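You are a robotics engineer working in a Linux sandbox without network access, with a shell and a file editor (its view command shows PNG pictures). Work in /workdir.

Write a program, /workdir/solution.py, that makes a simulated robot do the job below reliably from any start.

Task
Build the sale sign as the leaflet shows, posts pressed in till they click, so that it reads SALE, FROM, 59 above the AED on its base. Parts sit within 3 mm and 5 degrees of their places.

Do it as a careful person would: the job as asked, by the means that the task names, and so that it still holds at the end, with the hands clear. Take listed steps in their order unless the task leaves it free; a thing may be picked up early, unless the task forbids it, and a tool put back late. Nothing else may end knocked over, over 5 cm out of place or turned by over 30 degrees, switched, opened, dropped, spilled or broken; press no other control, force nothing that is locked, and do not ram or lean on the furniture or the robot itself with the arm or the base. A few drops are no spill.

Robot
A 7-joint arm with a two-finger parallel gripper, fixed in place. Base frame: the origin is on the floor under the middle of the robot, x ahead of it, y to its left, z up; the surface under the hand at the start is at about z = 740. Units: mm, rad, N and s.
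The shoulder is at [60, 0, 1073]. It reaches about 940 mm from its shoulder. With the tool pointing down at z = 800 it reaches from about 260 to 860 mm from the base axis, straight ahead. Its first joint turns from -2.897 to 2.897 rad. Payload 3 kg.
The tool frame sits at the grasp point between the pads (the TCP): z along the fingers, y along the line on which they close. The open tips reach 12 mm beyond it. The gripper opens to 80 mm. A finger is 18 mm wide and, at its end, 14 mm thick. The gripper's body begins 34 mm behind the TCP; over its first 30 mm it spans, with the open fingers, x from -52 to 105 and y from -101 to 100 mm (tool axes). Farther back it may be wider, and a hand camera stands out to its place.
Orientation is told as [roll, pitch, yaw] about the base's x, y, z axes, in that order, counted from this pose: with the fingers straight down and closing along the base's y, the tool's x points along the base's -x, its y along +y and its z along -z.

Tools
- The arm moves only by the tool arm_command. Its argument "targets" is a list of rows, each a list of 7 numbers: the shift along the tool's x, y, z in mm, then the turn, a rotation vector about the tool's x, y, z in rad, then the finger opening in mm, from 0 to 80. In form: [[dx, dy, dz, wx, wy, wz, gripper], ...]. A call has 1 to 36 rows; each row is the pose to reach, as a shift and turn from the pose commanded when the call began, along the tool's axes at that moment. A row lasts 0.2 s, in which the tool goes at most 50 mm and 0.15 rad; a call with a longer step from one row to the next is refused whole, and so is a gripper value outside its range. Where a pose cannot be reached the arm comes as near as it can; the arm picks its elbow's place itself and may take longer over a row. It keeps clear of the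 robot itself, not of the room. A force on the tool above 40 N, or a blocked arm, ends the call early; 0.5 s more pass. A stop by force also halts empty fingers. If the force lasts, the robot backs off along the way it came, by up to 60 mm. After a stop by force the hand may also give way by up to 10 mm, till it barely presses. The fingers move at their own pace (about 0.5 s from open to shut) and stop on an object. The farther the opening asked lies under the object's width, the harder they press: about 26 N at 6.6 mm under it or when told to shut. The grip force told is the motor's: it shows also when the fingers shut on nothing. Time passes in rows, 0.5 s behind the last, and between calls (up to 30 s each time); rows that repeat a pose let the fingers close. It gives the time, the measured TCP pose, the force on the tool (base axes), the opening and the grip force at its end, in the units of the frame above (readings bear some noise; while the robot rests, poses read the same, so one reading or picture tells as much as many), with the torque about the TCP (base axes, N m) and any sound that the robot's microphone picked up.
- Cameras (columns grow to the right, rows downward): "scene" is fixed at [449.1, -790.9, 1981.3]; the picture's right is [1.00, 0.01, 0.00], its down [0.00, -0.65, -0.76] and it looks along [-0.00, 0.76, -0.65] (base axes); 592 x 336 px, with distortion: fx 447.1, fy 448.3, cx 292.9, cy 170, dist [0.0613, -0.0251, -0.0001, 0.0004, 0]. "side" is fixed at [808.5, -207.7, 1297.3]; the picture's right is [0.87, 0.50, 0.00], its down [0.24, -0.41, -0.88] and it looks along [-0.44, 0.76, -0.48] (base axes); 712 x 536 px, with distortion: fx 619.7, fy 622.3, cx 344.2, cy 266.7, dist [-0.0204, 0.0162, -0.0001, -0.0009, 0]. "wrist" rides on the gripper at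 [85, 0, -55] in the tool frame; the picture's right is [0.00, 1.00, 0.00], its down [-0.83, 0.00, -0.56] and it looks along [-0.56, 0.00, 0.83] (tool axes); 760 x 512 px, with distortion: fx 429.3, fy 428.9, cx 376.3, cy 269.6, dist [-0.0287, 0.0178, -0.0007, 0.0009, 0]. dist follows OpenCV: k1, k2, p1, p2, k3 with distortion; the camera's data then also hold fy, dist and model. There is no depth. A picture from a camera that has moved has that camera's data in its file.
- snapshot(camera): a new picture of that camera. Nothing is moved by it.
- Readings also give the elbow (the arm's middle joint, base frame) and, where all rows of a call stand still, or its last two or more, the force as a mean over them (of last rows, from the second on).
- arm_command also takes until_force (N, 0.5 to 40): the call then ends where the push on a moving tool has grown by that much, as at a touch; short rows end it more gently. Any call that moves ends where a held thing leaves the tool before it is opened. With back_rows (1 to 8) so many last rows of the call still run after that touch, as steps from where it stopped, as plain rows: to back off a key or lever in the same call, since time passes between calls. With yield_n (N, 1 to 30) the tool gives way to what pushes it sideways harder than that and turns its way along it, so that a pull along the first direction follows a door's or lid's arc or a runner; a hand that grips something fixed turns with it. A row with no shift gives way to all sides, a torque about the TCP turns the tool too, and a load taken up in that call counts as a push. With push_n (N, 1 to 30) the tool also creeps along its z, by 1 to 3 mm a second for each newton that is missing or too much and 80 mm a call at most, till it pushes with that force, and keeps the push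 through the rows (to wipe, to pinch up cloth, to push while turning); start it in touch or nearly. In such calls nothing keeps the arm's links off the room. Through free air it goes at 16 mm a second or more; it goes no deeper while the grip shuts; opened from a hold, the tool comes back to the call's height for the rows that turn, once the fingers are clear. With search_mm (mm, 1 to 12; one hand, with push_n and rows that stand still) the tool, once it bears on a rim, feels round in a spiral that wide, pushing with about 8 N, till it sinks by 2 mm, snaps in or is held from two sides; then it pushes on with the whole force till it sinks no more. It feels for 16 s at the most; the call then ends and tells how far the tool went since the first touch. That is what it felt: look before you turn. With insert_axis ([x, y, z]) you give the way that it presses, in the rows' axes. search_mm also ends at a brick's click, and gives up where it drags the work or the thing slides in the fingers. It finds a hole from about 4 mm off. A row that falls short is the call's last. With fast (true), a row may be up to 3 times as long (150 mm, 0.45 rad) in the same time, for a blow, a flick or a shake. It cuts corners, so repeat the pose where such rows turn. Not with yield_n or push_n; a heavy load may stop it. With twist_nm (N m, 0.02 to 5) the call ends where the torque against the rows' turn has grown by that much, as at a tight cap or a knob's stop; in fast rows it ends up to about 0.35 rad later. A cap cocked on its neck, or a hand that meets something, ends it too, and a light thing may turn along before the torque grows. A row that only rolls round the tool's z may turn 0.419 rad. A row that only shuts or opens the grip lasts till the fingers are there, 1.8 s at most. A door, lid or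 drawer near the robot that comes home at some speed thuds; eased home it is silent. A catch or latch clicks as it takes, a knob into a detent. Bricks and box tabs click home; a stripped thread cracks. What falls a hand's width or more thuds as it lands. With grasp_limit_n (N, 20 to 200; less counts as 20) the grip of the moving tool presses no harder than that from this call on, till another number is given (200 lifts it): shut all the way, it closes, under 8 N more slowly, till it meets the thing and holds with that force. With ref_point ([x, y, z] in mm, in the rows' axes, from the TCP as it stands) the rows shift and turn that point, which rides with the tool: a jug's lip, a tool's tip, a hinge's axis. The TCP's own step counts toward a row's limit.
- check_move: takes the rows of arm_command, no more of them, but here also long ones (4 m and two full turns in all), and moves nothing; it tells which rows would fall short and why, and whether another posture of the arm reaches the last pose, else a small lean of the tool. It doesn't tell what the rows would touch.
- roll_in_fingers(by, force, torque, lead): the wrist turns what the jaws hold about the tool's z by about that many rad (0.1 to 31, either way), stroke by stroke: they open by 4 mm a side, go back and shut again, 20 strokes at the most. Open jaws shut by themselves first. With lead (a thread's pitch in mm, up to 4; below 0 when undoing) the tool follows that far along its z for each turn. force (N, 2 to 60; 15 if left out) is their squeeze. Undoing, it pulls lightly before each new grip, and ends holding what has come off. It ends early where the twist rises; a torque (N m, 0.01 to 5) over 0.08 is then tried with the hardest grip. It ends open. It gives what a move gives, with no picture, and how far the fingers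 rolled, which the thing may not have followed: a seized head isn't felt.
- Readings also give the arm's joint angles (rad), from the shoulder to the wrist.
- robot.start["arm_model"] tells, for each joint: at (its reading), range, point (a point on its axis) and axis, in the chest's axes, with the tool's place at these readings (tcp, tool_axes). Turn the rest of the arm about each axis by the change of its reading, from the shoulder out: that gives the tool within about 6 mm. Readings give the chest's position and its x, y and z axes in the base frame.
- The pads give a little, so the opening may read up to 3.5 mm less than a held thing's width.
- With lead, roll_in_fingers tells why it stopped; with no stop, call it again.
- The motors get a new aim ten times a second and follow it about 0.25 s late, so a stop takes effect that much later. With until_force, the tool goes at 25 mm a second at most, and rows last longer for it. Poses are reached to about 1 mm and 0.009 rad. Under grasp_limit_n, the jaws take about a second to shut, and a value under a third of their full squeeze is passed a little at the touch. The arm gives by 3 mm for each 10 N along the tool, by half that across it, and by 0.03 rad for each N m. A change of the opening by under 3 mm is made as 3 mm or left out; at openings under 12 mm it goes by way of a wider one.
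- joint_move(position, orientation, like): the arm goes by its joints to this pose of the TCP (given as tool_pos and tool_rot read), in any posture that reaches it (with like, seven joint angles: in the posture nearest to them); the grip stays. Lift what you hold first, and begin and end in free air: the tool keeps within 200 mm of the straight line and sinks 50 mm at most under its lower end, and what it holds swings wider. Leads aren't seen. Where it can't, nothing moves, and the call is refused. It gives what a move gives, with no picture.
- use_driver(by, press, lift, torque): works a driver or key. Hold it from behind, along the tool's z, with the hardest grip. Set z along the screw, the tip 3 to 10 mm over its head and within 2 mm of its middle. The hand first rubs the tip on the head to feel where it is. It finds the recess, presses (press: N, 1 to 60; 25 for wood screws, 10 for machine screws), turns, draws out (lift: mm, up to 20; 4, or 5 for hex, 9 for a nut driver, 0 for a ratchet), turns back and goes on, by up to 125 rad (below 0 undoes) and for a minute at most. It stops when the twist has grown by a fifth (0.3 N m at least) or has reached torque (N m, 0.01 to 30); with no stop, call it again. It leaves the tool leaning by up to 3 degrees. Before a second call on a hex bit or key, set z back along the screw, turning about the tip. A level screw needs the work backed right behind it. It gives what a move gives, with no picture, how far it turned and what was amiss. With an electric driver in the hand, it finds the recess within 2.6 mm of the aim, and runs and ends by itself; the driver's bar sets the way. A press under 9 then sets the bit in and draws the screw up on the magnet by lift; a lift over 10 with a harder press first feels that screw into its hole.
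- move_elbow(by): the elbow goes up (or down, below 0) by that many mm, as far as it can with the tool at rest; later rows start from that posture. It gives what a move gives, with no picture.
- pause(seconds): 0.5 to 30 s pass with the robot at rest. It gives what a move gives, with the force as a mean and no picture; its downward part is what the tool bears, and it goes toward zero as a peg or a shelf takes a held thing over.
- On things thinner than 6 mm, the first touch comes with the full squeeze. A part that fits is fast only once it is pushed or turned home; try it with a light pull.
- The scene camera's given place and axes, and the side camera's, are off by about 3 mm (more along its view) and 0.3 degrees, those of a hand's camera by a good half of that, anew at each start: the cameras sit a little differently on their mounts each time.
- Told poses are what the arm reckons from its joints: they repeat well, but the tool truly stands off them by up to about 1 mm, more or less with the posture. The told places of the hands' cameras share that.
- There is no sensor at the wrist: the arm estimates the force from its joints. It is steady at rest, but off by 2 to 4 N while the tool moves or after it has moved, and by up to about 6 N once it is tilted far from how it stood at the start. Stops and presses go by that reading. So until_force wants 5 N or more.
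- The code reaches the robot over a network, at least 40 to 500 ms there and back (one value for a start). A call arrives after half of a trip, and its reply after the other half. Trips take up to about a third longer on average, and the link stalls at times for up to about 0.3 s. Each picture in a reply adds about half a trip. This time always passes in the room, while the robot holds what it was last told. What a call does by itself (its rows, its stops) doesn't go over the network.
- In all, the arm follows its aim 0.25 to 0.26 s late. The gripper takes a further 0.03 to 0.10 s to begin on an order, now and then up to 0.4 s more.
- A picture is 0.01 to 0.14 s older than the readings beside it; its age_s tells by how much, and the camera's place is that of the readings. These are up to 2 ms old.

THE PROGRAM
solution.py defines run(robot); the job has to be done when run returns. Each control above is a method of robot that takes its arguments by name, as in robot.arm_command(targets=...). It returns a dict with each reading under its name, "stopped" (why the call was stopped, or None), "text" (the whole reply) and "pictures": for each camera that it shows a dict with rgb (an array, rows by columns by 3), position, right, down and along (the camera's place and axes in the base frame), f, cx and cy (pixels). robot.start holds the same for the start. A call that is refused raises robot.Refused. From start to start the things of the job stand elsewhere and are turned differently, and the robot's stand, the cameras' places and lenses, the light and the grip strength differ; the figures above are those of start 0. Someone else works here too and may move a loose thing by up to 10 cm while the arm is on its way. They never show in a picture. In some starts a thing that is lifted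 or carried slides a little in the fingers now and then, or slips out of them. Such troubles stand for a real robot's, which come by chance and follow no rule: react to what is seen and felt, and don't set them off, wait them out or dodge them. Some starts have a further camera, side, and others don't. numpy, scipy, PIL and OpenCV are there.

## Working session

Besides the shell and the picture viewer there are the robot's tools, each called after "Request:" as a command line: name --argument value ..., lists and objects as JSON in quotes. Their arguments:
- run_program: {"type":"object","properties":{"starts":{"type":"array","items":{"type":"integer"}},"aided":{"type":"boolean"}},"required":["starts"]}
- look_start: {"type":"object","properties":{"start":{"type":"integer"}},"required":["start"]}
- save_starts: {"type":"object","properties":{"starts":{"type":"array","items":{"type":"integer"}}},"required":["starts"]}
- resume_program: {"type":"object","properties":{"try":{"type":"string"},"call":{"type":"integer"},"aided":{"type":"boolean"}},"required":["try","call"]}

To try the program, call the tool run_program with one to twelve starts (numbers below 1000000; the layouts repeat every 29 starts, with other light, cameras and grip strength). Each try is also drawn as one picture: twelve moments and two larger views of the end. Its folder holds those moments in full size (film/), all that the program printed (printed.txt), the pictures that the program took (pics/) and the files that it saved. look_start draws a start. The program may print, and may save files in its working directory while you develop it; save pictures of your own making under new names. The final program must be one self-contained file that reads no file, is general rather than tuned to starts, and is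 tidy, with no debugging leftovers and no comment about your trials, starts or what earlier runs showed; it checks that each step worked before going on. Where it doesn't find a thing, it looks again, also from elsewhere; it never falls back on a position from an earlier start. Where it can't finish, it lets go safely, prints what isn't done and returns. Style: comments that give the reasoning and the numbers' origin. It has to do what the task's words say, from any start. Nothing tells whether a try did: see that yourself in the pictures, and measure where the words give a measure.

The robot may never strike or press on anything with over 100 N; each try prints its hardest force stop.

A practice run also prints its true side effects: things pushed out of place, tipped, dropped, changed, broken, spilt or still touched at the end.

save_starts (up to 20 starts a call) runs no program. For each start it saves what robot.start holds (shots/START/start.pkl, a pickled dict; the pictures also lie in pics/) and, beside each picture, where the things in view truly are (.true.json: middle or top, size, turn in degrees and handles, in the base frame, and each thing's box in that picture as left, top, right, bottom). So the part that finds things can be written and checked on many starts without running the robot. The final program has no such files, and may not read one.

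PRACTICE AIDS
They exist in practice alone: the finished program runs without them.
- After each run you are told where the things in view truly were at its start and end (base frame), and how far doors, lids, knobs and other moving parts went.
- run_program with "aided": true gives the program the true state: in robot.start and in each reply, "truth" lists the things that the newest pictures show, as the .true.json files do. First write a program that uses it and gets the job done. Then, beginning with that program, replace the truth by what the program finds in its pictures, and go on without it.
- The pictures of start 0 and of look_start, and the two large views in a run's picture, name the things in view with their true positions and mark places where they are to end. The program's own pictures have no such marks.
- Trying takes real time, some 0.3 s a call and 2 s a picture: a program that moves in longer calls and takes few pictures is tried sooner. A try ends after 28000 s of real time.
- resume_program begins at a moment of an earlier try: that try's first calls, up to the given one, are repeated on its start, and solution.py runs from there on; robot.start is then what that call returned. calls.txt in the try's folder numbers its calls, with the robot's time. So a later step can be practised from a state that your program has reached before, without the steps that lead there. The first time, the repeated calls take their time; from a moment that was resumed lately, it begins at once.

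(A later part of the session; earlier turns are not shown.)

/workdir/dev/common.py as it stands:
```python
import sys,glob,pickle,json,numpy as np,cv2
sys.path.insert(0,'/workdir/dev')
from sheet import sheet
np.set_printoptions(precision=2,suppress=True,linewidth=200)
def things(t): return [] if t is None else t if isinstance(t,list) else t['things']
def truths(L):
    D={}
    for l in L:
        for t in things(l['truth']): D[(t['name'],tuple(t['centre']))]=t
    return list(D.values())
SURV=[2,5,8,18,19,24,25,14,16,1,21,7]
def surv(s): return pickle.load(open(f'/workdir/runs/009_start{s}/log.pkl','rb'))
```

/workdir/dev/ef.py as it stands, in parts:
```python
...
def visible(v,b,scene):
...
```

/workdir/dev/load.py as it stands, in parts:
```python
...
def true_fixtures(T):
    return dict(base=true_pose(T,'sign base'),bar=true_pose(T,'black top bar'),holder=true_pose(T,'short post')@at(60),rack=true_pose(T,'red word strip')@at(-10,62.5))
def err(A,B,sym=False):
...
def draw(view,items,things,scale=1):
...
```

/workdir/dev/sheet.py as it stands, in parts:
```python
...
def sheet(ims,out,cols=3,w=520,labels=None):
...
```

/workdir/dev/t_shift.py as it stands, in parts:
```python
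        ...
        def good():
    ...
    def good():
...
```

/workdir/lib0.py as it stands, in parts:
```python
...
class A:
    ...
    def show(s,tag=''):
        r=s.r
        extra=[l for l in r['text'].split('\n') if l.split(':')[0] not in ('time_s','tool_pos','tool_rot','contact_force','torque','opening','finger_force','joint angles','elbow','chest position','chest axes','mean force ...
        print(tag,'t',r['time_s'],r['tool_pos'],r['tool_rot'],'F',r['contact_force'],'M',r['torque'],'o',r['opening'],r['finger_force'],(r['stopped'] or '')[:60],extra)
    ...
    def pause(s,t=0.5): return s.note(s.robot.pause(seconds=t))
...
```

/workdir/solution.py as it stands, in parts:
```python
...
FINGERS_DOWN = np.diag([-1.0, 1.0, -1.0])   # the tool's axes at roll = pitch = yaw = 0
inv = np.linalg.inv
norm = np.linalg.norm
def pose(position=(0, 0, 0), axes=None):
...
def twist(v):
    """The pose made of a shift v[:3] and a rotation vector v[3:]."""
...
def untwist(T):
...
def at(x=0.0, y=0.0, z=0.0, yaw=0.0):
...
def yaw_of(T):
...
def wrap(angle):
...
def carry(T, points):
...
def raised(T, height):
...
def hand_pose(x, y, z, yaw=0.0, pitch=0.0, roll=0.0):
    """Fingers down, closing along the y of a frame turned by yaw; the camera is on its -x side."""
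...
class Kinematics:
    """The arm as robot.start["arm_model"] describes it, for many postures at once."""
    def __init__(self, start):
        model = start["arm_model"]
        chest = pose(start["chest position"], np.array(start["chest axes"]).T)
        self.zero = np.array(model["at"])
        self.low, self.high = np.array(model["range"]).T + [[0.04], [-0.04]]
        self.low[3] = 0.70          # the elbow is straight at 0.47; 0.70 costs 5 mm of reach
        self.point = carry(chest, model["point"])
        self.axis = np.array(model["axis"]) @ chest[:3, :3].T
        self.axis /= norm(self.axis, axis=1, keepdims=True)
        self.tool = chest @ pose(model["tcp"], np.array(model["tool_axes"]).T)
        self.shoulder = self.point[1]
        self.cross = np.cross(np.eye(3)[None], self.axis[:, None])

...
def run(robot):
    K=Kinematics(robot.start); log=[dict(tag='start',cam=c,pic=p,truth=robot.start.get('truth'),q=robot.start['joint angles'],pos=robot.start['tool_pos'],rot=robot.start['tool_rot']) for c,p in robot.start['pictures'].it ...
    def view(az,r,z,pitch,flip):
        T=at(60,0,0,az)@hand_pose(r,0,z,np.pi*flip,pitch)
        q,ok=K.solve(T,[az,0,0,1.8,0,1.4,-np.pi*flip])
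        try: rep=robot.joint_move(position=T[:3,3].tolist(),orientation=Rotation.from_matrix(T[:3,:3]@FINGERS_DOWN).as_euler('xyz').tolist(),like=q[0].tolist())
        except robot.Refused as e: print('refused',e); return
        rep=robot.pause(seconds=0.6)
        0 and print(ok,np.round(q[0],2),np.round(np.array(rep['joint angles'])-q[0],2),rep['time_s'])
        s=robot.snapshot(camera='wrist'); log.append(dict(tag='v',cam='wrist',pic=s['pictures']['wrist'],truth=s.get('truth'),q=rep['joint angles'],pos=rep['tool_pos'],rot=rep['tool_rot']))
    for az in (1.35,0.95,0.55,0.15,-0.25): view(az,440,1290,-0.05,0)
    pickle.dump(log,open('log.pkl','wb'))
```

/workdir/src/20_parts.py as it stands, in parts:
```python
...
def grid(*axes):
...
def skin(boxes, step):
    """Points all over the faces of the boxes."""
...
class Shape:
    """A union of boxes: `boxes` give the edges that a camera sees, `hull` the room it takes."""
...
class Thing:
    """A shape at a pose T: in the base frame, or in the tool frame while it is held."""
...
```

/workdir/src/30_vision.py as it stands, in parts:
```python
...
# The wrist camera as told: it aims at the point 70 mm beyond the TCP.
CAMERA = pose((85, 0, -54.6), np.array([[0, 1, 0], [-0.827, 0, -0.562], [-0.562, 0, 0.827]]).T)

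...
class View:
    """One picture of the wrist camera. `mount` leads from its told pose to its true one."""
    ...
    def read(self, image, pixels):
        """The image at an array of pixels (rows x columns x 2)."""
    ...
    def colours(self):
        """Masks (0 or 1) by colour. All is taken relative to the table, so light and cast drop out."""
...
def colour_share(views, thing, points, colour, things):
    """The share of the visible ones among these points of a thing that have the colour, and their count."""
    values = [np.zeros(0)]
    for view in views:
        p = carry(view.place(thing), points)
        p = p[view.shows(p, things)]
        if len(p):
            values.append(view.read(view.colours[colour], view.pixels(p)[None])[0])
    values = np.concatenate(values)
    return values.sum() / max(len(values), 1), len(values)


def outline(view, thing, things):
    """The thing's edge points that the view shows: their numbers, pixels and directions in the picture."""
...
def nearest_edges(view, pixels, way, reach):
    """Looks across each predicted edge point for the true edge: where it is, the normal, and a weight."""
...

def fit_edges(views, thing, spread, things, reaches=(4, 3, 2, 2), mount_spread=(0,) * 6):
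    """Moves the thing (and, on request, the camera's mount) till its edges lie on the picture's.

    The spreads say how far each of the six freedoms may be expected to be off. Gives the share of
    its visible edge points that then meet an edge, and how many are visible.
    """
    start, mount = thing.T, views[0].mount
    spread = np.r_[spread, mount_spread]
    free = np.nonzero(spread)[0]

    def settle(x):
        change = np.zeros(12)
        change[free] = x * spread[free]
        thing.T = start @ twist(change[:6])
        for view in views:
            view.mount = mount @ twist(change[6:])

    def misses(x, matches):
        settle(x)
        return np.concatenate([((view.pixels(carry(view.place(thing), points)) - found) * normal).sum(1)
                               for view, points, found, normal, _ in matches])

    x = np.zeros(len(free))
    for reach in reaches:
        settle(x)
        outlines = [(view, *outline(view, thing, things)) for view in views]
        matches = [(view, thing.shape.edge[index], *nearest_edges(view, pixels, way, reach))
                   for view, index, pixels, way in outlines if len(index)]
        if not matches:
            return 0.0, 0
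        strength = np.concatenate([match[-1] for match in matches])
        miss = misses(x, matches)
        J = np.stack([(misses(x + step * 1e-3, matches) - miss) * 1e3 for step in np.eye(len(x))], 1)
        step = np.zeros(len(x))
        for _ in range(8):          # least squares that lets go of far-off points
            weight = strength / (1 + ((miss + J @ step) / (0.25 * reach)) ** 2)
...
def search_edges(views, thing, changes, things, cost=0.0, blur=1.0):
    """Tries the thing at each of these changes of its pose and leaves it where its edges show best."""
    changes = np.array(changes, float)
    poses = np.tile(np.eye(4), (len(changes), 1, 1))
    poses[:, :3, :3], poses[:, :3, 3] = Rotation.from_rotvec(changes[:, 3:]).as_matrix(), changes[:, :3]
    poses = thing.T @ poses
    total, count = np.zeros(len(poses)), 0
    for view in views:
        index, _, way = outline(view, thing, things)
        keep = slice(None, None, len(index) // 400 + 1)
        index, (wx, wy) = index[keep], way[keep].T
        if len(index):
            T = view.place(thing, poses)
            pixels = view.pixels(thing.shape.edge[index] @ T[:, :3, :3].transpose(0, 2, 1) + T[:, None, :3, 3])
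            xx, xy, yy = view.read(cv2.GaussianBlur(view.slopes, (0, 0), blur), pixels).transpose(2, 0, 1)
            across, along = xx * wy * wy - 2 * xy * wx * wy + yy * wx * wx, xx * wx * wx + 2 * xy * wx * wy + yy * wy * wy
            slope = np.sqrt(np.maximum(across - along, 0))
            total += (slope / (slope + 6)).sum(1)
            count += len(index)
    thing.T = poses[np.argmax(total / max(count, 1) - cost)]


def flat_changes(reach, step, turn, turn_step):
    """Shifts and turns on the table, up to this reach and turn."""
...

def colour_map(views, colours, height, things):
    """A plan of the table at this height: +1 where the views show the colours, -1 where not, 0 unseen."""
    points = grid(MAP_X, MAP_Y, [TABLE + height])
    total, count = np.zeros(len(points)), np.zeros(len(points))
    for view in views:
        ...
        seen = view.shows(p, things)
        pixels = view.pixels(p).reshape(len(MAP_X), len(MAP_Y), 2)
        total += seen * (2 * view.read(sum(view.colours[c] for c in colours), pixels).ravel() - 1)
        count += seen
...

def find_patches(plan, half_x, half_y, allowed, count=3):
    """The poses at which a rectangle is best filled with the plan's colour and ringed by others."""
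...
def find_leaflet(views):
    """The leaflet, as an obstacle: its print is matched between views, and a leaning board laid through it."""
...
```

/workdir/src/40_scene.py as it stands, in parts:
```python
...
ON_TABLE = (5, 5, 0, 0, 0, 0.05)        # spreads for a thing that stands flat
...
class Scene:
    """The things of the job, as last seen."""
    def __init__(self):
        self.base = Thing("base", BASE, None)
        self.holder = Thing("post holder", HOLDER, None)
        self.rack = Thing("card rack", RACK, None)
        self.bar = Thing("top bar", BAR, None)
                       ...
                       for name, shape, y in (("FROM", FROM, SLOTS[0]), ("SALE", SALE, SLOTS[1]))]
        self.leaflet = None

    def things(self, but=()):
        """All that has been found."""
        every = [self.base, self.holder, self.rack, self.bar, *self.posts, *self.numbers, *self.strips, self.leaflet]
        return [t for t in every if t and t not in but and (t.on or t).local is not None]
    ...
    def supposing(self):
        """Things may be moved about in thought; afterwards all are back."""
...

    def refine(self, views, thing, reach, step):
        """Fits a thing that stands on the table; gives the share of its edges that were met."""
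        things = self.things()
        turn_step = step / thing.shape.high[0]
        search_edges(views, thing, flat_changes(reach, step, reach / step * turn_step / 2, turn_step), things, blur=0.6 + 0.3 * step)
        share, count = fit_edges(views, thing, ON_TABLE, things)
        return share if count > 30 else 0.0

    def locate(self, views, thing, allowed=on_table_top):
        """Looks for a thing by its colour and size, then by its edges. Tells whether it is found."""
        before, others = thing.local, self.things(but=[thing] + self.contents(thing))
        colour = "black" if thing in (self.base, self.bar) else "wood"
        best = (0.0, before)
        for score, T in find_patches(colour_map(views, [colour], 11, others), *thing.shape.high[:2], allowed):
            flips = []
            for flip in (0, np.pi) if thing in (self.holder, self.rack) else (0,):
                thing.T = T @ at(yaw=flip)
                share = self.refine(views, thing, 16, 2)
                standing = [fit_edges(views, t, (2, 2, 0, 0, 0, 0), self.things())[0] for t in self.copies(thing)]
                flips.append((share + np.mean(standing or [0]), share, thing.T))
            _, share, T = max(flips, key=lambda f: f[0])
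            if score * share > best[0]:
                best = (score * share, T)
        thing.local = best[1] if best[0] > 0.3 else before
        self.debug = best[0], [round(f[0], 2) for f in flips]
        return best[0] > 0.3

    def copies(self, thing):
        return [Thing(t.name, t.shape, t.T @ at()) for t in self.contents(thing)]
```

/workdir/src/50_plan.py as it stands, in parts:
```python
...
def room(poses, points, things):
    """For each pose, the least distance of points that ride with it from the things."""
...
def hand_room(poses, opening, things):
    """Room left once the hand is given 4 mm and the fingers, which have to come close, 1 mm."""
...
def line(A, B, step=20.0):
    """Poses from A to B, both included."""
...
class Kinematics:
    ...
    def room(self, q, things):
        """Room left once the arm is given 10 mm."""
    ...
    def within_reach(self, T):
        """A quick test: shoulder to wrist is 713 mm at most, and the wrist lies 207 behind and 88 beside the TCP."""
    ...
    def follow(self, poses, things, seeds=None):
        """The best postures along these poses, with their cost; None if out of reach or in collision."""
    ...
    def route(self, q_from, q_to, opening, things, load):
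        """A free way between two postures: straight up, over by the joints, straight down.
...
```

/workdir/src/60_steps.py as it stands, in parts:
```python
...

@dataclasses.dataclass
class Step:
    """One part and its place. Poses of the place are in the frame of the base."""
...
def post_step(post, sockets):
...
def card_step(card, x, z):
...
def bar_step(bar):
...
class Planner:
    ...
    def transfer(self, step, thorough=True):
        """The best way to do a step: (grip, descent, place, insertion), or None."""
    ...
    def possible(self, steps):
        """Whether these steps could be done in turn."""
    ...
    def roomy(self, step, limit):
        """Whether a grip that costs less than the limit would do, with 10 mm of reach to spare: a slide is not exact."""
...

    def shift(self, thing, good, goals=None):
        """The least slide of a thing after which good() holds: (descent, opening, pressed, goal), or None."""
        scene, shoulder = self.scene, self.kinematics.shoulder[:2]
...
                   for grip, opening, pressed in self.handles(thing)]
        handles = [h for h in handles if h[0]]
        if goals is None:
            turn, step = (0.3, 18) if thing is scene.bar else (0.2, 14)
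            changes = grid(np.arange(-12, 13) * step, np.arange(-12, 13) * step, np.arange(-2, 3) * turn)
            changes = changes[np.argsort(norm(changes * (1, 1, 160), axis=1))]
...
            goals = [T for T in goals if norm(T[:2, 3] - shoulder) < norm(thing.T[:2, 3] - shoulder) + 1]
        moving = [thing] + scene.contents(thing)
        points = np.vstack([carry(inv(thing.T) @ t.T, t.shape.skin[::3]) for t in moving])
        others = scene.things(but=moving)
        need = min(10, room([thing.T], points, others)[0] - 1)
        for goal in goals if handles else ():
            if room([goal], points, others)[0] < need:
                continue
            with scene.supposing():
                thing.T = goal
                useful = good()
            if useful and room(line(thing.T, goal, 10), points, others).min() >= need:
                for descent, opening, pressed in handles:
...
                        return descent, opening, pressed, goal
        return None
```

```bash
cd /workdir; python - <<'E'
s=open('/workdir/src/60_steps.py').read()
i=s.index('    def shift(')
s=s[:i]+'''    def shift(self, thing, good, goals=None):
        """The least slide of a thing after which good() holds: (descent, opening, pressed, goal), or None."""
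        scene, shoulder = self.scene, self.kinematics.shoulder[:2]
        if goals is None:
            turn, step = (0.3, 18) if thing is scene.bar else (0.2, 14)
            changes = grid(np.arange(-12, 13) * step, np.arange(-12, 13) * step, np.arange(-2, 3) * turn)
            changes = changes[np.argsort(norm(changes * (1, 1, 160), axis=1))][1:]
            goals = [at(x, y) @ thing.T @ at(yaw=yaw) for x, y, yaw in changes if np.hypot(x, y) <= 12 * step]
            goals = [T for T in goals if norm(T[:2, 3] - shoulder) < norm(thing.T[:2, 3] - shoulder) + 1]
        moving = [thing] + scene.contents(thing)
        points = np.vstack([carry(inv(thing.T) @ t.T, t.shape.skin[::3]) for t in moving])
        others, handles = scene.things(but=moving), None
        need = min(10, room([thing.T], points, others)[0] - 1)
        for goal in goals:
            if room([goal], points, others)[0] < need:
                continue
            with scene.supposing():
                thing.T = goal
                useful = good()
            if not useful or room(line(thing.T, goal, 10), points, others).min() < need:
                continue
            if handles is None:
                handles = [(self.descent(thing, grip, opening, 3 * pressed), opening, pressed)
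                           for grip, opening, pressed in self.handles(thing)]
                handles = [handle for handle in handles if handle[0]]
            if not handles:
                break
            for descent, opening, pressed in handles:
                if self.slide(thing, descent, opening, goal):
                    return descent, opening, pressed, goal
        return None

    def viewpoint(self, point, bearings, slants, distances, opening):
        """A free pose from which the camera looks at the point; the earlier of each choice is preferred."""
        things = self.scene.things()
        for (i, bearing), (j, slant), (k, far) in sorted(
                itertools.product(*map(enumerate, (bearings, slants, distances))), key=lambda c: sum(n for n, _ in c)):
            T = hand_pose(0, 0, 0, bearing, CAMERA_SLANT - slant)
            T[:3, 3] = point - carry(T @ CAMERA, [0, -0.1 * far, far])      # a little above the fingers in the picture
            if self.kinematics.within_reach(T) and hand_room([T], opening, things)[0] > 20:
                found = self.kinematics.follow([T], things)
                if found and found[0] < 2:
                    return T, found[1][0]
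        return None


'''
open('/workdir/src/60_steps.py','w').write(s)

s=open('/workdir/src/30_vision.py').read()
s=s.replace("CAMERA = pose((85, 0, -54.6), np.array([[0, 1, 0], [-0.827, 0, -0.562], [-0.562, 0, 0.827]]).T)",
"CAMERA_SLANT = np.arctan2(85, 125)\nCAMERA = twist([85, 0, -54.6, 0, -CAMERA_SLANT, 0]) @ at(yaw=np.pi / 2)")
s=s.replace('''def fit_edges(views, thing, spread, things, reaches=(4, 3, 2, 2), mount_spread=(0,) * 6):
    """Moves the thing (and, on request, the camera's mount) till its edges lie on the picture's.

    The spreads say how far each of the six freedoms may be expected to be off. Gives the share of
    its visible edge points that then meet an edge, and how many are visible.
    """''','''def changed(thing, T, change):
    """A standing thing moves about its own origin, a held one about the point between the pads."""
    return change @ T if thing.held else T @ change


def fit_edges(views, group, spread, things, reaches=(4, 3, 2, 2), mount_spread=(0,) * 6):
    """Moves the first of a group (the rest stand in it) till all their edges lie on the picture's.

    The spreads say how far each of the six freedoms may be expected to be off; with a spread for
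    the camera's mount, that is fitted too. Gives the share of the visible edge points that then
    meet an edge, and how many are visible.
    """
    thing = group[0]''')
s=s.replace("thing.T = start @ twist(change[:6])","thing.T = changed(thing, start, twist(change[:6]))")
s=s.replace('''        return np.concatenate([((view.pixels(carry(view.place(thing), points)) - found) * normal).sum(1)
                               for view, points, found, normal, _ in matches])''','''        return np.concatenate([((view.pixels(carry(view.place(member), points)) - found) * normal).sum(1)
                               for view, member, points, found, normal, _ in matches])''')
s=s.replace('''        outlines = [(view, *outline(view, thing, things)) for view in views]
        matches = [(view, thing.shape.edge[index], *nearest_edges(view, pixels, way, reach))
                   for view, index, pixels, way in outlines if len(index)]''','''        outlines = [(view, member, *outline(view, member, things)) for view in views for member in group]
        matches = [(view, member, member.shape.edge[index], *nearest_edges(view, pixels, way, reach))
                   for view, member, index, pixels, way in outlines if len(index)]''')
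s=s.replace("    poses = thing.T @ poses\n","    poses = changed(thing, thing.T, poses)\n")
open('/workdir/src/30_vision.py','w').write(s)

s=open('/workdir/src/40_scene.py').read()
i=s.index('    def refine(')
s=s[:i]+'''    def refine(self, views, thing, reach, step):
        """Fits a thing that stands on the table; gives the share of its edges that were met."""
        things, turn_step = self.things(), step / thing.shape.high[0]
        changes = flat_changes(reach, step, (reach // step + 1) // 2 * turn_step, turn_step)
        search_edges(views, thing, changes, things, cost=0.002 * norm(changes[:, :2], axis=1), blur=0.6 + 0.3 * step)
        # What is pressed into the base shows its place too; in holder and rack the parts have play.
        group = [thing] + [t for t in self.posts if t.on is thing is self.base]
        share, count = fit_edges(views, group, ON_TABLE, things)
        return share if count > 30 else 0.0

    def locate(self, views, thing, allowed=on_table_top):
        """Looks for a thing by its colour and size, then by its edges. Tells whether it is found."""
        before, contents = thing.local, [t for t in self.parts if t.on is thing]
        plan = colour_map(views, "black" if thing in (self.base, self.bar) else "wood", 11, self.things(but=[thing] + contents))
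        best = (0.0, before)
        for score, T in find_patches(plan, *thing.shape.high[:2], allowed):
            if before is not None:      # it may have been moved, but will not have been turned round
                turns = [np.pi * (abs(yaw_of(inv(before) @ T)) > np.pi / 2)]
            else:
                turns = (0, np.pi) if contents else (0,)
            ways = []
            for turn in turns:
                thing.T = T @ at(yaw=turn)
                share = self.refine(views, thing, 16, 2)
                with self.supposing():
                    standing = [fit_edges(views, [t], (2, 2, 0, 0, 0, 0), self.things())[0] for t in contents[:5]]
                ways.append((share + np.mean(standing or [0]), share, thing.T))
            _, share, T = max(ways, key=lambda way: way[0])
            best = max(best, (score * share, T), key=lambda b: b[0])
        thing.local = best[1] if best[0] > 0.3 else before
        log("locate", thing.name, best[0])  #DBG
        return best[0] > 0.3

    def face_base(self, views):
        """Turns the base's frame so that the red label with the AED is on its -y side. Tells whether that was seen."""
        label = grid(np.linspace(-70, 40, 23), [-20.2], [19, 23, 27])
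        seen = []
        for _ in range(2):
            seen.append(colour_share(views, self.base, label, "red", self.things()))
            self.base.T = self.base.T @ at(yaw=np.pi)
        log("label", seen)  #DBG
        if seen[1][0] > seen[0][0]:
            self.base.T = self.base.T @ at(yaw=np.pi)
        return max(seen)[0] > 0.3 and min(seen)[0] < 0.15

    def read_numbers(self, views):
        """Names the cards by the two upper side strokes: 5 has the left one, 3 the right one, 9 both."""
        names = {(True, False): "5", (False, True): "3", (True, True): "9"}
        for card in self.numbers:
            fit_edges(views, [card], (3, 0.5, 0, 0.02, 0, 0), self.things())
            strokes = []
            for side in (-1, 1):
                rows = [colour_share(views, card, grid(side * np.linspace(6, 26, 21), [-1.6], [z]), "red", self.things())
                        for z in (60, 63, 66)]
                strokes.append(min(1 - red if count else 0 for red, count in rows))
            log("digit", strokes, card.local[:3, 3])  #DBG
            card.name = names.get(tuple(bool(stroke > 0.15) for stroke in strokes), "unread card")
        return {"5", "9"} <= {card.name for card in self.numbers}


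'''
s=s.replace("        self.leaflet = None\n","        self.parts = self.posts + self.numbers + self.strips\n        self.leaflet = None\n")
s=s.replace("every = [self.base, self.holder, self.rack, self.bar, *self.posts, *self.numbers, *self.strips, self.leaflet]","every = [self.base, self.holder, self.rack, self.bar, self.leaflet] + self.parts")
open('/workdir/src/40_scene.py','w').write(s)
s=open('/workdir/src/30_vision.py').read()
s=s.replace("def colour_map(views, colours, height, things):","def colour_map(views, colour, height, things):").replace("sum(view.colours[c] for c in colours)","view.colours[colour]").replace("show the colours,","show the colour,")
open('/workdir/src/30_vision.py','w').write(s)
E
cat > src/70_arm.py <<'E'
# ----------------------------------------------------------------------------
# Moving
# ----------------------------------------------------------------------------

class Trouble(Exception):
    """Something did not go as planned; the step may be tried again."""


class Arm:
    """The robot's controls, in terms of tool poses."""

    def __init__(self, robot):
        self.robot, self.grip, self.clicks = robot, 80.0, 0
        self.note(robot.start)
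        self.aim = self.T

    def note(self, reply):
        self.T = pose(reply["tool_pos"], Rotation.from_euler("xyz", reply["tool_rot"]).as_matrix() @ FINGERS_DOWN)
        self.q, self.opening = np.array(reply["joint angles"]), reply["opening"]
        self.force, self.stopped = np.array(reply["contact_force"]), reply["stopped"]
        heard = [line for line in reply["text"].splitlines() if line.startswith("heard")]
        self.clicks += any("snap" in line or "click" in line for line in heard)
        if self.stopped:        # the robot then takes the pose that it has as the commanded one
            self.aim = self.T
        odd(reply)  #DBG

    def move(self, goal, step=30.0, **options):
        """Straight to a pose. Tells whether the move ran to its end."""
        while True:
            change = untwist(inv(self.aim) @ goal)
            count = int(max(norm(change[:3]) / step, norm(change[3:]) / 0.1)) + 1
            rows = [[*(change * (i + 1) / count).tolist(), self.grip] for i in range(min(count, 36))]
            self.aim = self.aim @ twist(rows[-1][:6])
            self.note(self.robot.arm_command(targets=rows, **options))
            if self.stopped or count <= 36:
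                return not self.stopped

    def lower(self, depth, force, step=3.0):
        """Down (or up) till a touch with this force. Tells whether there was one."""
        return not self.move(raised(self.aim, -depth), step, until_force=force)

    def jump(self, goal, posture):
        """To a pose by the joints."""
        turn = Rotation.from_matrix(goal[:3, :3] @ FINGERS_DOWN).as_euler("xyz")
        try:
            reply = self.robot.joint_move(position=goal[:3, 3].tolist(), orientation=turn.tolist(), like=posture.tolist())
        except self.robot.Refused as refusal:
            raise Trouble(f"a move was refused ({refusal})") from refusal
        self.aim = goal
        self.note(reply)
        return not self.stopped

    def jaws(self, opening):
        if opening != self.grip:
            self.grip = float(opening)
            self.note(self.robot.arm_command(targets=[[0, 0, 0, 0, 0, 0, self.grip]]))

    def rest(self):
        self.note(self.robot.pause(seconds=0.5))

    def picture(self):
        return self.robot.snapshot(camera="wrist")["pictures"]["wrist"]


E
cat > src/80_job.py <<'E'
# ----------------------------------------------------------------------------
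# The job
# ----------------------------------------------------------------------------

class Job:
    def __init__(self, robot):
        self.arm, self.scene = Arm(robot), Scene()
        self.kinematics = Kinematics(robot.start)
        self.planner = Planner(self.kinematics, self.scene)
        self.mount = np.eye(4)
        self.load = None        # the part in the hand
        self.homes = {}         # where things stood before they were slid

    # ---- getting about

    def look(self):
        view = View(self.arm.picture(), self.arm.opening, self.mount)
        keep(self, view)  #DBG
        return view

    def standing(self):
        return self.scene.things(but=[self.load])

    def went(self, arrived):
        """Checks a move through free air."""
        if self.load and self.arm.opening < 1.2:
            raise Trouble(f"the {self.load.name} slipped out of the fingers")
        if not arrived:
            raise Trouble(f"a move ended early ({self.arm.stopped})")

    def travel(self, goal, posture):
        arm, forward = self.arm, self.kinematics.forward
        load = carry(self.load.T, self.load.shape.skin) if self.load else None
        way = self.kinematics.route(arm.q, posture, max(arm.grip, arm.opening), self.standing(), load)
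        if way is None:
            raise Trouble("there is no free way")
        log("way", len(way), [round(forward(q)[0][2, 3]) for q in way], posture)  #DBG
        rise = forward(way[0])[0][2, 3] - arm.T[2, 3]
        if rise > 10:
            self.went(arm.move(raised(arm.aim, rise)))
        for start, end in zip(way, way[1:]):
            # In short pieces a joint move keeps to the way that was checked.
            pieces = int(abs(end - start)[:6].max() / 0.9) + 1
            for q in np.linspace(start, end, pieces + 1)[1:]:
                T = forward(q)[0]
                self.went(arm.jump(raised(goal, T[2, 3] - goal[2, 3]) if np.allclose(q, way[-1]) else T, q))
        if arm.aim[2, 3] - goal[2, 3] > 2:
            self.went(arm.move(goal, 15, until_force=15))
        else:
            arm.rest()

    def view_of(self, point, bearings, slants, distances):
        """A picture of a point from the first of these bearings that can be had, or None."""
        spot = self.planner.viewpoint(np.array(point), bearings, slants, distances, self.arm.grip)
        if spot is None:
            return None
        self.travel(*spot)
        return self.look()

    def bearing(self, point):
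        return np.arctan2(*(point[:2] - self.kinematics.shoulder[:2])[::-1])

    def overview(self, bearing, radius=440, height=550):
        """From high above; that is clear of all things, found or not."""
        T = at(*self.kinematics.shoulder[:2], yaw=bearing) @ hand_pose(radius, 0, TABLE + height, pitch=-0.05)
        self.travel(T, self.kinematics.follow([T], [])[1][0])
        return self.look()

    # ---- finding things

    def survey(self):
        scene, views = self.scene, [self.look()]
        self.went(self.arm.move(raised(self.arm.aim, 100)))
        things = [scene.base, scene.rack, scene.holder, scene.bar]
        for bearings, radius, height in (((1.35, 0.95, 0.55, 0.15, -0.25), 440, 550), ((-0.7, 0.35, 0.75, 1.15, 1.7), 560, 480)):
            views += [self.overview(bearing, radius, height) for bearing in bearings]
            scene.leaflet = find_leaflet(views)
            missing = [thing for thing in things if thing.local is None and not scene.locate(views, thing)]
            if scene.leaflet and not missing:
                break
        if missing:
            raise Trouble("cannot find the " + ", ".join(thing.name for thing in missing))
        views += self.calibrate()
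        for view in views:
            view.mount = self.mount
        for thing in things[1:]:
            share = scene.refine(views, thing, 8, 1.5)
            log("refined", thing.name, share)  #DBG
        compare(self)  #DBG

    def calibrate(self):
        """Views of the base from all round show how the camera truly sits on the hand, and which side is the front."""
        scene, base = self.scene, self.scene.base
        middle, views = carry(base.T, [0, 0, 20]), []
        sides = yaw_of(base.T) + np.pi / 2 * np.arange(4)
        for side in sorted(sides, key=lambda b: wrap(b - self.bearing(middle) - 0.785)):
            views.append(self.view_of(middle, side + np.array([0, 0.3, -0.3, 0.6, -0.6]), (0.5, 0.35, 0.2), (290, 330, 250, 380)))
        views = [view for view in views if view]
        for view in views:
            view.mount = self.mount
        scene.refine(views, base, 8, 2)
        share, _ = fit_edges(views, [base], ON_TABLE, scene.things(), (8, 6, 4, 3, 2, 2), (2, 2, 2, 0.004, 0.004, 0.004))
        self.mount = views[0].mount
        log("mount", len(views), share, untwist(self.mount) * (1, 1, 1, 1e3, 1e3, 1e3))  #DBG
        if share < 0.45 or not scene.face_base(views):
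            raise Trouble("cannot make out the base")
        return views

    def read_cards(self):
        rack, views = self.scene.rack, []
        for turn in (0, 0.4, -0.4):
            bearings = yaw_of(rack.T) + np.pi / 2 + turn + np.array([0, 0.25, -0.25, 0.5, -0.5])
            view = self.view_of(carry(rack.T, [0, 40, 50]), bearings, (0.85, 0.7), (330, 400, 470))
            if view:
                self.check(view, rack)
                if self.scene.read_numbers([view]):
                    return
        raise Trouble("cannot read the number cards")

    def check(self, view, thing):
        """Measures a standing thing anew. Tells whether it still stands about where it did."""
        before = thing.T
        share = self.scene.refine([view], thing, 4, 1)
        change = untwist(inv(before) @ thing.T)
        log("check", thing.name, share, change[[0, 1, 5]] * (1, 1, 100))  #DBG
        if share > 0.45:
            return True
        thing.T = before
        return False

    # ---- sliding things within reach

    def slide(self, thing, plan):
        descent, opening, pressed, goal = plan
        arm = self.arm
        self.homes.setdefault(thing, thing.T)
        log("slide", thing.name, untwist(inv(thing.T) @ goal), pressed)  #DBG
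        arm.jaws(opening)
        self.travel(descent.top, descent.posture)
        handle = inv(thing.T) @ descent.end
        if not self.check(self.look(), thing):
            raise Trouble(f"the {thing.name} is not where it was")
        if not arm.move(thing.T @ handle, 8, until_force=10):
            raise Trouble(f"the hand met something at the {thing.name}")
        if pressed:
            arm.lower(12, 7)
            log("pressed", arm.T[:3, 3], arm.force)  #DBG
            arm.move(raised(arm.aim, -2.5), 3)
            log("pressed", arm.T[:3, 3], arm.force)  #DBG
        else:
            arm.jaws(0)
        arm.move(goal @ inv(thing.T) @ arm.aim, 6)
        log("slid", arm.T[:3, 3], arm.force, arm.opening)  #DBG
        thing.T = goal
        arm.jaws(opening)
        self.went(arm.move(raised(arm.aim, 30)))
        self.find_again(thing)

    def find_again(self, thing):
        """Looks for a thing near where it was, from one side after the other."""
        middle, views = thing.T[:3, 3], []
        for turn in (0, 0.7, -0.7):
            view = self.view_of(middle, self.bearing(middle) + turn + np.array([0, 0.3, -0.3]), (0.35, 0.5), (480, 420, 540))
            views += [view] if view else []
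            if views and self.scene.locate(views, thing, lambda x, y: np.hypot(x - middle[0], y - middle[1]) < 160):
                log("found again", thing.name, thing.T[:3, 3] - middle)  #DBG
                return
        raise Trouble(f"cannot find the {thing.name}")

    def make_room(self, thing, good, neighbours=()):
        """Slides a thing till good() holds; if it is hemmed in, one of the neighbours gives way first."""
        planner = self.planner
        plan = planner.shift(thing, good)
        for other in () if plan else neighbours:
            with self.scene.supposing():
                other.local = None
                ideal = planner.shift(thing, good)
            aside = ideal and planner.shift(other, lambda: planner.shift(thing, good, [ideal[-1]]))
            if aside:
                self.slide(other, aside)
                plan = planner.shift(thing, good)
                break
        if plan:
            self.slide(thing, plan)
        return plan is not None

    def all_roomy(self, steps, after=()):
        """Whether these steps would be easy to do in turn, once those others are done."""
        with self.scene.supposing():
            for step in [*after, *steps]:
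                if step in steps and not self.planner.roomy(step, 2.4 if step.part is self.scene.bar else 0.7):
                    return False
                step.part.on, step.part.local = self.scene.base, self.free_places(step)[0]
        return True

    def free_places(self, step):
        taken = [t.local[:3, 3] for t in self.scene.contents(self.scene.base) if t is not step.part]
        return [place for place in step.places if all(norm(place[:3, 3] - spot) > 10 for spot in taken)]

    # ---- taking and placing

    def take(self, step, grip, descent):
        arm, part = self.arm, step.part
        arm.jaws(step.opening)
        self.travel(descent.top, descent.posture)
        view = self.look()
        if not self.check(view, part.on or part):
            raise Trouble(f"the {(part.on or part).name} is not where it was")
        if part.on:
            before = part.T  #DBG
            share, count = self.scene.refine_part([view], part)
            log("part", share, count, untwist(inv(before) @ part.T) * (1, 1, 1, 1e3, 1e3, 1e3))  #DBG
        if not arm.move(self.upright(part) @ grip, 8, until_force=10):
            raise Trouble(f"the hand met something at the {part.name}")
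        view = self.look()
        arm.jaws(0)
        width = 2 * part.shape.high[1]
        if not width - 1.8 < arm.opening < width + 1.5:
            raise Trouble(f"the fingers missed the {part.name}")
        # Shutting sets the part square between the pads.
        seen = untwist(inv(view.hand) @ part.T @ grip)
        log("grasp off", seen * (1, 1, 1, 1e3, 1e3, 1e3), arm.opening)  #DBG
        part.on, part.held, part.local = None, True, twist(seen * (1, 0, 1, 0, 1, 0)) @ inv(grip)
        self.load = part
        self.went(not arm.lower(-35, 15, 5))
        self.measure_load(self.look())

    def upright(self, part):
        """A part that leans in its slot comes upright in the grip."""
        return at(*part.T[:3, 3], yaw_of(part.T))

    def measure_load(self, view):
        part = self.load
        before = part.T
        share, count = fit_edges([view], [part], (1, 0.7, 1, 0.006, 0.01, 0.01), [part], (5, 3, 2, 2))
        log("load", share, count, untwist(part.T @ inv(before)) * (1, 1, 1, 1e3, 1e3, 1e3), "tip", part.T[:3, 3] - before[:3, 3])  #DBG

    def put(self, step, place, insertion):
        arm, part, base = self.arm, step.part, self.scene.base
        slide = insertion.end[2, 3] - (insertion.top[2, 3] - step.entry - 15)
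        self.travel(insertion.top, insertion.posture)
        for height in (9, 5, 2):
            view = self.look()
            if not self.check(view, base):
                raise Trouble("the base is not where it was")
            self.measure_load(view)
            goal = raised(base.T @ place, step.entry + height)
            off = untwist(inv(goal) @ view.hand @ part.T)
            log("off", off * (1, 1, 1, 1e3, 1e3, 1e3))  #DBG
            self.went(arm.move(arm.aim @ inv(view.hand) @ goal @ inv(part.T), 3, until_force=8))
        view = self.look()  #DBG
        log("off", untwist(inv(goal) @ view.hand @ part.T) * (1, 1, 1, 1e3, 1e3, 1e3))  #DBG

        def height():
            return (inv(base.T @ place) @ arm.T @ part.T)[2, 3]

        arm.clicks = 0
        touched = arm.lower(height() - slide + (3 if slide == 0 else 0), 8, 3)
        log("down", touched, height(), slide)  #DBG
        if height() > slide + 4:
            raise Trouble(f"the {part.name} did not go in")
        if step.entry in (TENON, PIN):
            for force in (20, 28, 35) if step.entry == TENON else (12, 20):
                touched = arm.lower(16, force, 1.5)
                log("press", force, touched, height(), arm.clicks)  #DBG
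                if arm.clicks:
                    break
        arm.jaws(step.opening)
        part.held, part.on, part.local, self.load = False, base, place, None
        self.went(arm.move(raised(arm.aim, max(TABLE + BASE_TOP + LONG + PIN + 30 - arm.aim[2, 3], 30))))
        self.verify(step, place)

    def verify(self, step, place):
        base, part = self.scene.base, step.part
        sides = yaw_of(base.T) + np.array([np.pi / 2, -np.pi / 2])
        sides = sorted(sides, key=lambda side: abs(wrap(side - self.bearing(base.T[:3, 3]))))
        view = self.view_of(carry(base.T, [0, 0, 120]), [side + turn for turn in (0, 0.35, -0.35, 0.7, -0.7) for side in sides],
                            (0.9, 0.75, 0.6), (370, 430))
        if view is None:
            log("no view")  #DBG
            return
        self.check(view, base)
        with self.scene.supposing():
            share, count = fit_edges([view], [part], (1, 0.2, 2, 0.003, 0.005, 0.003), self.scene.things())
            log("verify", part.name, share, count, untwist(inv(place) @ part.local) * (1, 1, 1, 1e3, 1e3, 1e3))  #DBG

    def do(self, step, later):
        scene, planner, part = self.scene, self.planner, step.part
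        log("==", part.name)  #DBG
        for _ in range(4):
            places = self.free_places(step)
            if part is scene.posts[0]:      # the short post must still be able to go in beside it
                places = [place for place in places if self.leaves_room(part, place, later[:2])] or places
            plan = planner.transfer(dataclasses.replace(step, places=places))
            if plan:
                break
            carrier = part.on or part
            steps = [step] + [s for s in later if s.part.on is carrier]
            if not self.make_room(carrier, lambda: self.all_roomy(steps), [t for t in (scene.holder, scene.rack, scene.bar) if t is not carrier]):
                raise Trouble(f"the {part.name} is out of reach")
        grip, descent, place, insertion = plan
        log("plan", grip[:3, 3], grip[:3, 2], place[:3, 3], descent.cost, insertion.cost)  #DBG
        self.take(step, grip, descent)
        self.put(step, place, insertion)

    def leaves_room(self, part, place, steps):
        with self.scene.supposing():
            part.on, part.local = self.scene.base, place
            return self.planner.possible(steps)

    def placeable(self, steps):
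        """Whether each part could be put in with a plain grip, wherever it comes from."""
        with self.scene.supposing():
            for step in steps:
                places = self.free_places(step)
                if not any(self.planner.insertion(step, place, grip) for place in places for cost, grip in step.grips if cost < 0.7):
                    return False
                step.part.on, step.part.local = self.scene.base, places[0]
        return True

    def build(self):
        scene = self.scene
        self.survey()
        self.read_cards()
        five, nine = (next(card for card in scene.numbers if card.name == name) for name in "59")
        outer = (-POST_X, POST_X)
        steps = [post_step(scene.posts[0], outer), post_step(scene.posts[1], [0]), post_step(scene.posts[2], outer),
                 card_step(five, -POST_X / 2, 0), card_step(nine, POST_X / 2, 0),
                 card_step(scene.strips[0], 0, 100), card_step(scene.strips[1], 0, 140), bar_step(scene.bar)]

        def base_good():
            with scene.supposing():
                spot = scene.base.T[:2, 3] - self.kinematics.shoulder[:2]
                scene.base.T = at(*spot * 8 / norm(spot)) @ scene.base.T
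                return self.placeable(steps)

        if not self.placeable(steps):
            self.make_room(scene.base, base_good, [scene.bar])
        if not self.all_roomy(steps[-1:], steps[:-1]):
            self.make_room(scene.bar, lambda: self.all_roomy(steps[-1:], steps[:-1]))
        for i, step in enumerate(steps):
            self.do(step, steps[i + 1:])
        compare(self)  #DBG


def run(robot):
    job = Job(robot)
    try:
        job.build()
    except Trouble as trouble:
        print("Not done:", trouble)
        job.look()  #DBG
    finally:  #DBG
        finish()  #DBG
E
python - <<'E'
s=open('/workdir/src/40_scene.py').read()
s=s.replace('''    def locate(self''','''    def refine_part(self, views, part):
        """Fits a part that stands in the holder or the rack; a card may lean and lie anywhere along its slot."""
        things = self.things()
        if part in self.posts:
            return fit_edges(views, [part], (0.5, 0.5, 0.5, 0.01, 0.01, 0.02), things)
        lean = np.arange(-0.09, 0.091, 0.7 / part.shape.high[2])
        changes = grid(np.arange(-8, 8.1, 1), (-0.7, 0, 0.7), [0], lean, [0], [0])
        search_edges(views, part, changes, things, cost=0.002 * abs(changes[:, 0]))
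        return fit_edges(views, [part], (2, 0.7, 0.3, 0.02, 0, 0.01), things)

    def locate(self''',1)
open('/workdir/src/40_scene.py','w').write(s)
s=open('/workdir/src/60_steps.py').read()
s=s.replace("@dataclasses.dataclass\nclass Step","@dataclasses.dataclass(eq=False)\nclass Step")
open('/workdir/src/60_steps.py','w').write(s)
E
cat > dev/dbg.py <<'E'
import pickle as _pk, time as _time
np.set_printoptions(precision=2, suppress=True, linewidth=200)
_LOG=[]; _KEPT=[]; _STATE={'t':0,'truth':None}
def _fmt(a):
    if isinstance(a,(float,np.floating)): return '%.2f'%a
    if isinstance(a,np.ndarray): return '['+' '.join('%.1f'%x if abs(x)>=10 else '%.2f'%x for x in a.ravel())+']'
    if isinstance(a,(list,tuple)): return '('+' '.join(_fmt(x) for x in a)+')'
    return str(a)
def log(*a): _LOG.append('%5.0f #%d '%(_STATE['t'],len(_KEPT)-1)+' '.join(_fmt(x) for x in a))
def odd(r):
    _STATE['t']=r['time_s']
    extra=[l for l in r['text'].split('\n') if l.split(':')[0] not in ('time_s','tool_pos','tool_rot','contact_force','torque','opening','finger_force','joint angles','elbow','chest position','chest axes','mean force','stops so far') and not l.startswith('joints allow') and 'changed by as much' not in l and l.strip()]
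    if extra: log('  !!',extra)
def _picture(self):
    r=self.robot.snapshot(camera='wrist'); _STATE['truth']=r.get('truth'); return r['pictures']['wrist']
Arm.picture=_picture
def keep(job,view):
    p=dict(view.lens); p['rgb']=cv2.imencode('.png',p['rgb'])[1]
    S=job.scene; every=[S.base,S.holder,S.rack,S.bar]+S.parts
    _KEPT.append(dict(pic=p,opening=view.opening,mount=view.mount,q=job.arm.q,T=job.arm.T,truth=_STATE['truth'],t=_STATE['t'],leaflet=S.leaflet and (S.leaflet.shape.boxes,S.leaflet.T),
        state=[(t.name,None if t.on is None else every.index(t.on),t.local,t.held) for t in every]))
def compare(job):
    T=_STATE['truth']
    if not T: return
    for t in (T if isinstance(T,list) else T['things']):
        for n,th in (('sign base',job.scene.base),('post holder',job.scene.holder),('card rack',job.scene.rack),('black top bar',job.scene.bar)):
            if t['name']==n and not th.held and th.local is not None: log('truth',n,th.T[:2,3]-t['centre'][:2],np.degrees(wrap(yaw_of(th.T)-np.radians(t['yaw']))))
def finish():
    open('log.txt','w').write('\n'.join(_LOG)+'\n'); _pk.dump(_KEPT,open('kept.pkl','wb'))
E
cat > build.sh <<'E'
#!/bin/bash
cd /workdir
if [ "$1" = final ]; then cat src/*.py | grep -v '#DBG' > solution.py; else cat src/*.py dev/dbg.py $1 > solution.py; fi
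python -m py_compile solution.py && wc -l solution.py
E
chmod +x build.sh; ./build.sh; cat >> dev/load.py <<'E'
def log(*a): print(*a) if VERBOSE else None
VERBOSE=False
def odd(r): pass
def keep(*a): pass
def compare(*a): pass
def rundir(r,s): return glob.glob(f'/workdir/runs/{r:03d}_start{s}')[0]
_K={}
def kept(r,s):
    if (r,s) not in _K: _K[r,s]=pickle.load(open(rundir(r,s)+'/kept.pkl','rb'))
    return _K[r,s]
def restore(k):
    p=dict(k['pic']); p['rgb']=cv2.imdecode(p['rgb'],1); v=View(p,k['opening'],k['mount']); S=Scene(); every=[S.base,S.holder,S.rack,S.bar]+S.parts
    for t,(n,on,local,held) in zip(every,k['state']): t.name,t.on,t.local,t.held=n,None if on is None else every[on],local,held
    if k['leaflet']: S.leaflet=Thing('leaflet',Shape(k['leaflet'][0],step=50),k['leaflet'][1])
    return v,S
E
cat > dev/show.py <<'E'
from load import *
r,s=int(sys.argv[1]),int(sys.argv[2]); idx=eval(sys.argv[3]); K=kept(r,s); ims=[]
for i in idx:
    v,S=restore(K[i]); ims.append(draw(v,S.things(but=[S.leaflet]) if len(sys.argv)<7 else [],S.things(),2 if len(sys.argv)>5 and int(sys.argv[5])>760 else 1))
sheet(ims,'/workdir/v/sheet.png',int(sys.argv[4]) if len(sys.argv)>4 else 3,int(sys.argv[5]) if len(sys.argv)>5 else 520,list(idx))
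E
```

```text
1412 solution.py
```

Request:
run_program --starts '[4,0]' --aided true

```text
start 4: the program ran to its end; ended at 278 s after 161 calls; force stops 0; side effects: sign nine is still touched; picture: runs/010_start4/film.png
truly, at the start (base frame, mm): sign base middle [507.0, 499.0, 757.0], turned 148.0 degrees; number nine card middle [128.0, 687.0, 798.0], turned -17.0 degrees; number five card middle [290.0, 636.0, 798.0], turned -17.0 degrees; red word strip middle [181.0, 539.0, 768.0], turned -17.0 degrees; white word strip middle [199.0, 597.0, 773.0], turned -17.0 degrees; black top bar middle [581.0, 177.0, 748.0], turned -72.0 degrees; long post middle [730.0, 374.0, 862.0], turned -38.0 degrees; short post middle [683.0, 411.0, 809.0], turned -38.0 degrees; long post middle [777.0, 336.0, 862.0], turned -38.0 degrees; number three card middle [209.0, 662.0, 798.0], turned -17.0 degrees; card rack middle [191.0, 602.0, 751.0], turned -17.0 degrees
truly, at the end (base frame, mm): sign base middle [507.0, 499.0, 757.0], turned 148.0 degrees; number nine card middle [473.0, 520.0, 921.0], turned 148.0 degrees; number five card middle [541.0, 477.0, 824.0], turned 148.0 degrees; red word strip middle [181.0, 539.0, 768.0], turned -18.0 degrees; white word strip middle [199.0, 596.0, 773.0], turned -18.0 degrees; black top bar middle [581.0, 177.0, 748.0], turned -72.0 degrees; long post middle [576.0, 456.0, 868.0], turned -32.0 degrees; short post middle [507.0, 499.0, 814.0], turned -32.0 degrees; long post middle [438.0, 542.0, 868.0], turned 148.0 degrees; number three card middle [209.0, 661.0, 798.0], turned -18.0 degrees; sale sign leaflet middle [780.0, 607.0, 873.0], turned -50.0 degrees; card rack middle [191.0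, 602.0, 751.0], turned -18.0 degrees; post holder middle [730.0, 374.0, 754.0], turned -38.0 degrees
Not done: the 9 did not go in

start 0: the program ran to its end; ended at 420 s after 250 calls; force stops 0; side effects: none; picture: runs/010_start0/film.png
truly, at the start (base frame, mm): sign base middle [337.0, 422.0, 757.0], turned 48.0 degrees; number nine card middle [284.0, 840.0, 798.0], turned -28.0 degrees; number five card middle [433.0, 759.0, 798.0], turned -28.0 degrees; red word strip middle [308.0, 684.0, 768.0], turned -28.0 degrees; white word strip middle [337.0, 737.0, 773.0], turned -28.0 degrees; black top bar middle [407.0, 265.0, 748.0], turned -11.0 degrees; long post middle [638.0, 362.0, 862.0], turned -20.0 degrees; short post middle [581.0, 383.0, 809.0], turned -20.0 degrees; long post middle [694.0, 342.0, 862.0], turned -20.0 degrees
truly, at the end (base frame, mm): sign base middle [337.0, 422.0, 757.0], turned 48.0 degrees; number nine card middle [365.0, 452.0, 824.0], turned 48.0 degrees; number five card middle [310.0, 391.0, 824.0], turned 48.0 degrees; red word strip middle [338.0, 423.0, 894.0], turned 48.0 degrees; white word strip middle [337.0, 422.0, 939.0], turned 48.0 degrees; black top bar middle [338.0, 423.0, 974.0], turned -132.0 degrees; long post middle [392.0, 483.0, 868.0], turned -132.0 degrees; short post middle [337.0, 422.0, 814.0], turned 48.0 degrees; long post middle [283.0, 361.0, 868.0], turned 48.0 degrees; post holder middle [638.0, 362.0, 754.0], turned -20.0 degrees
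```

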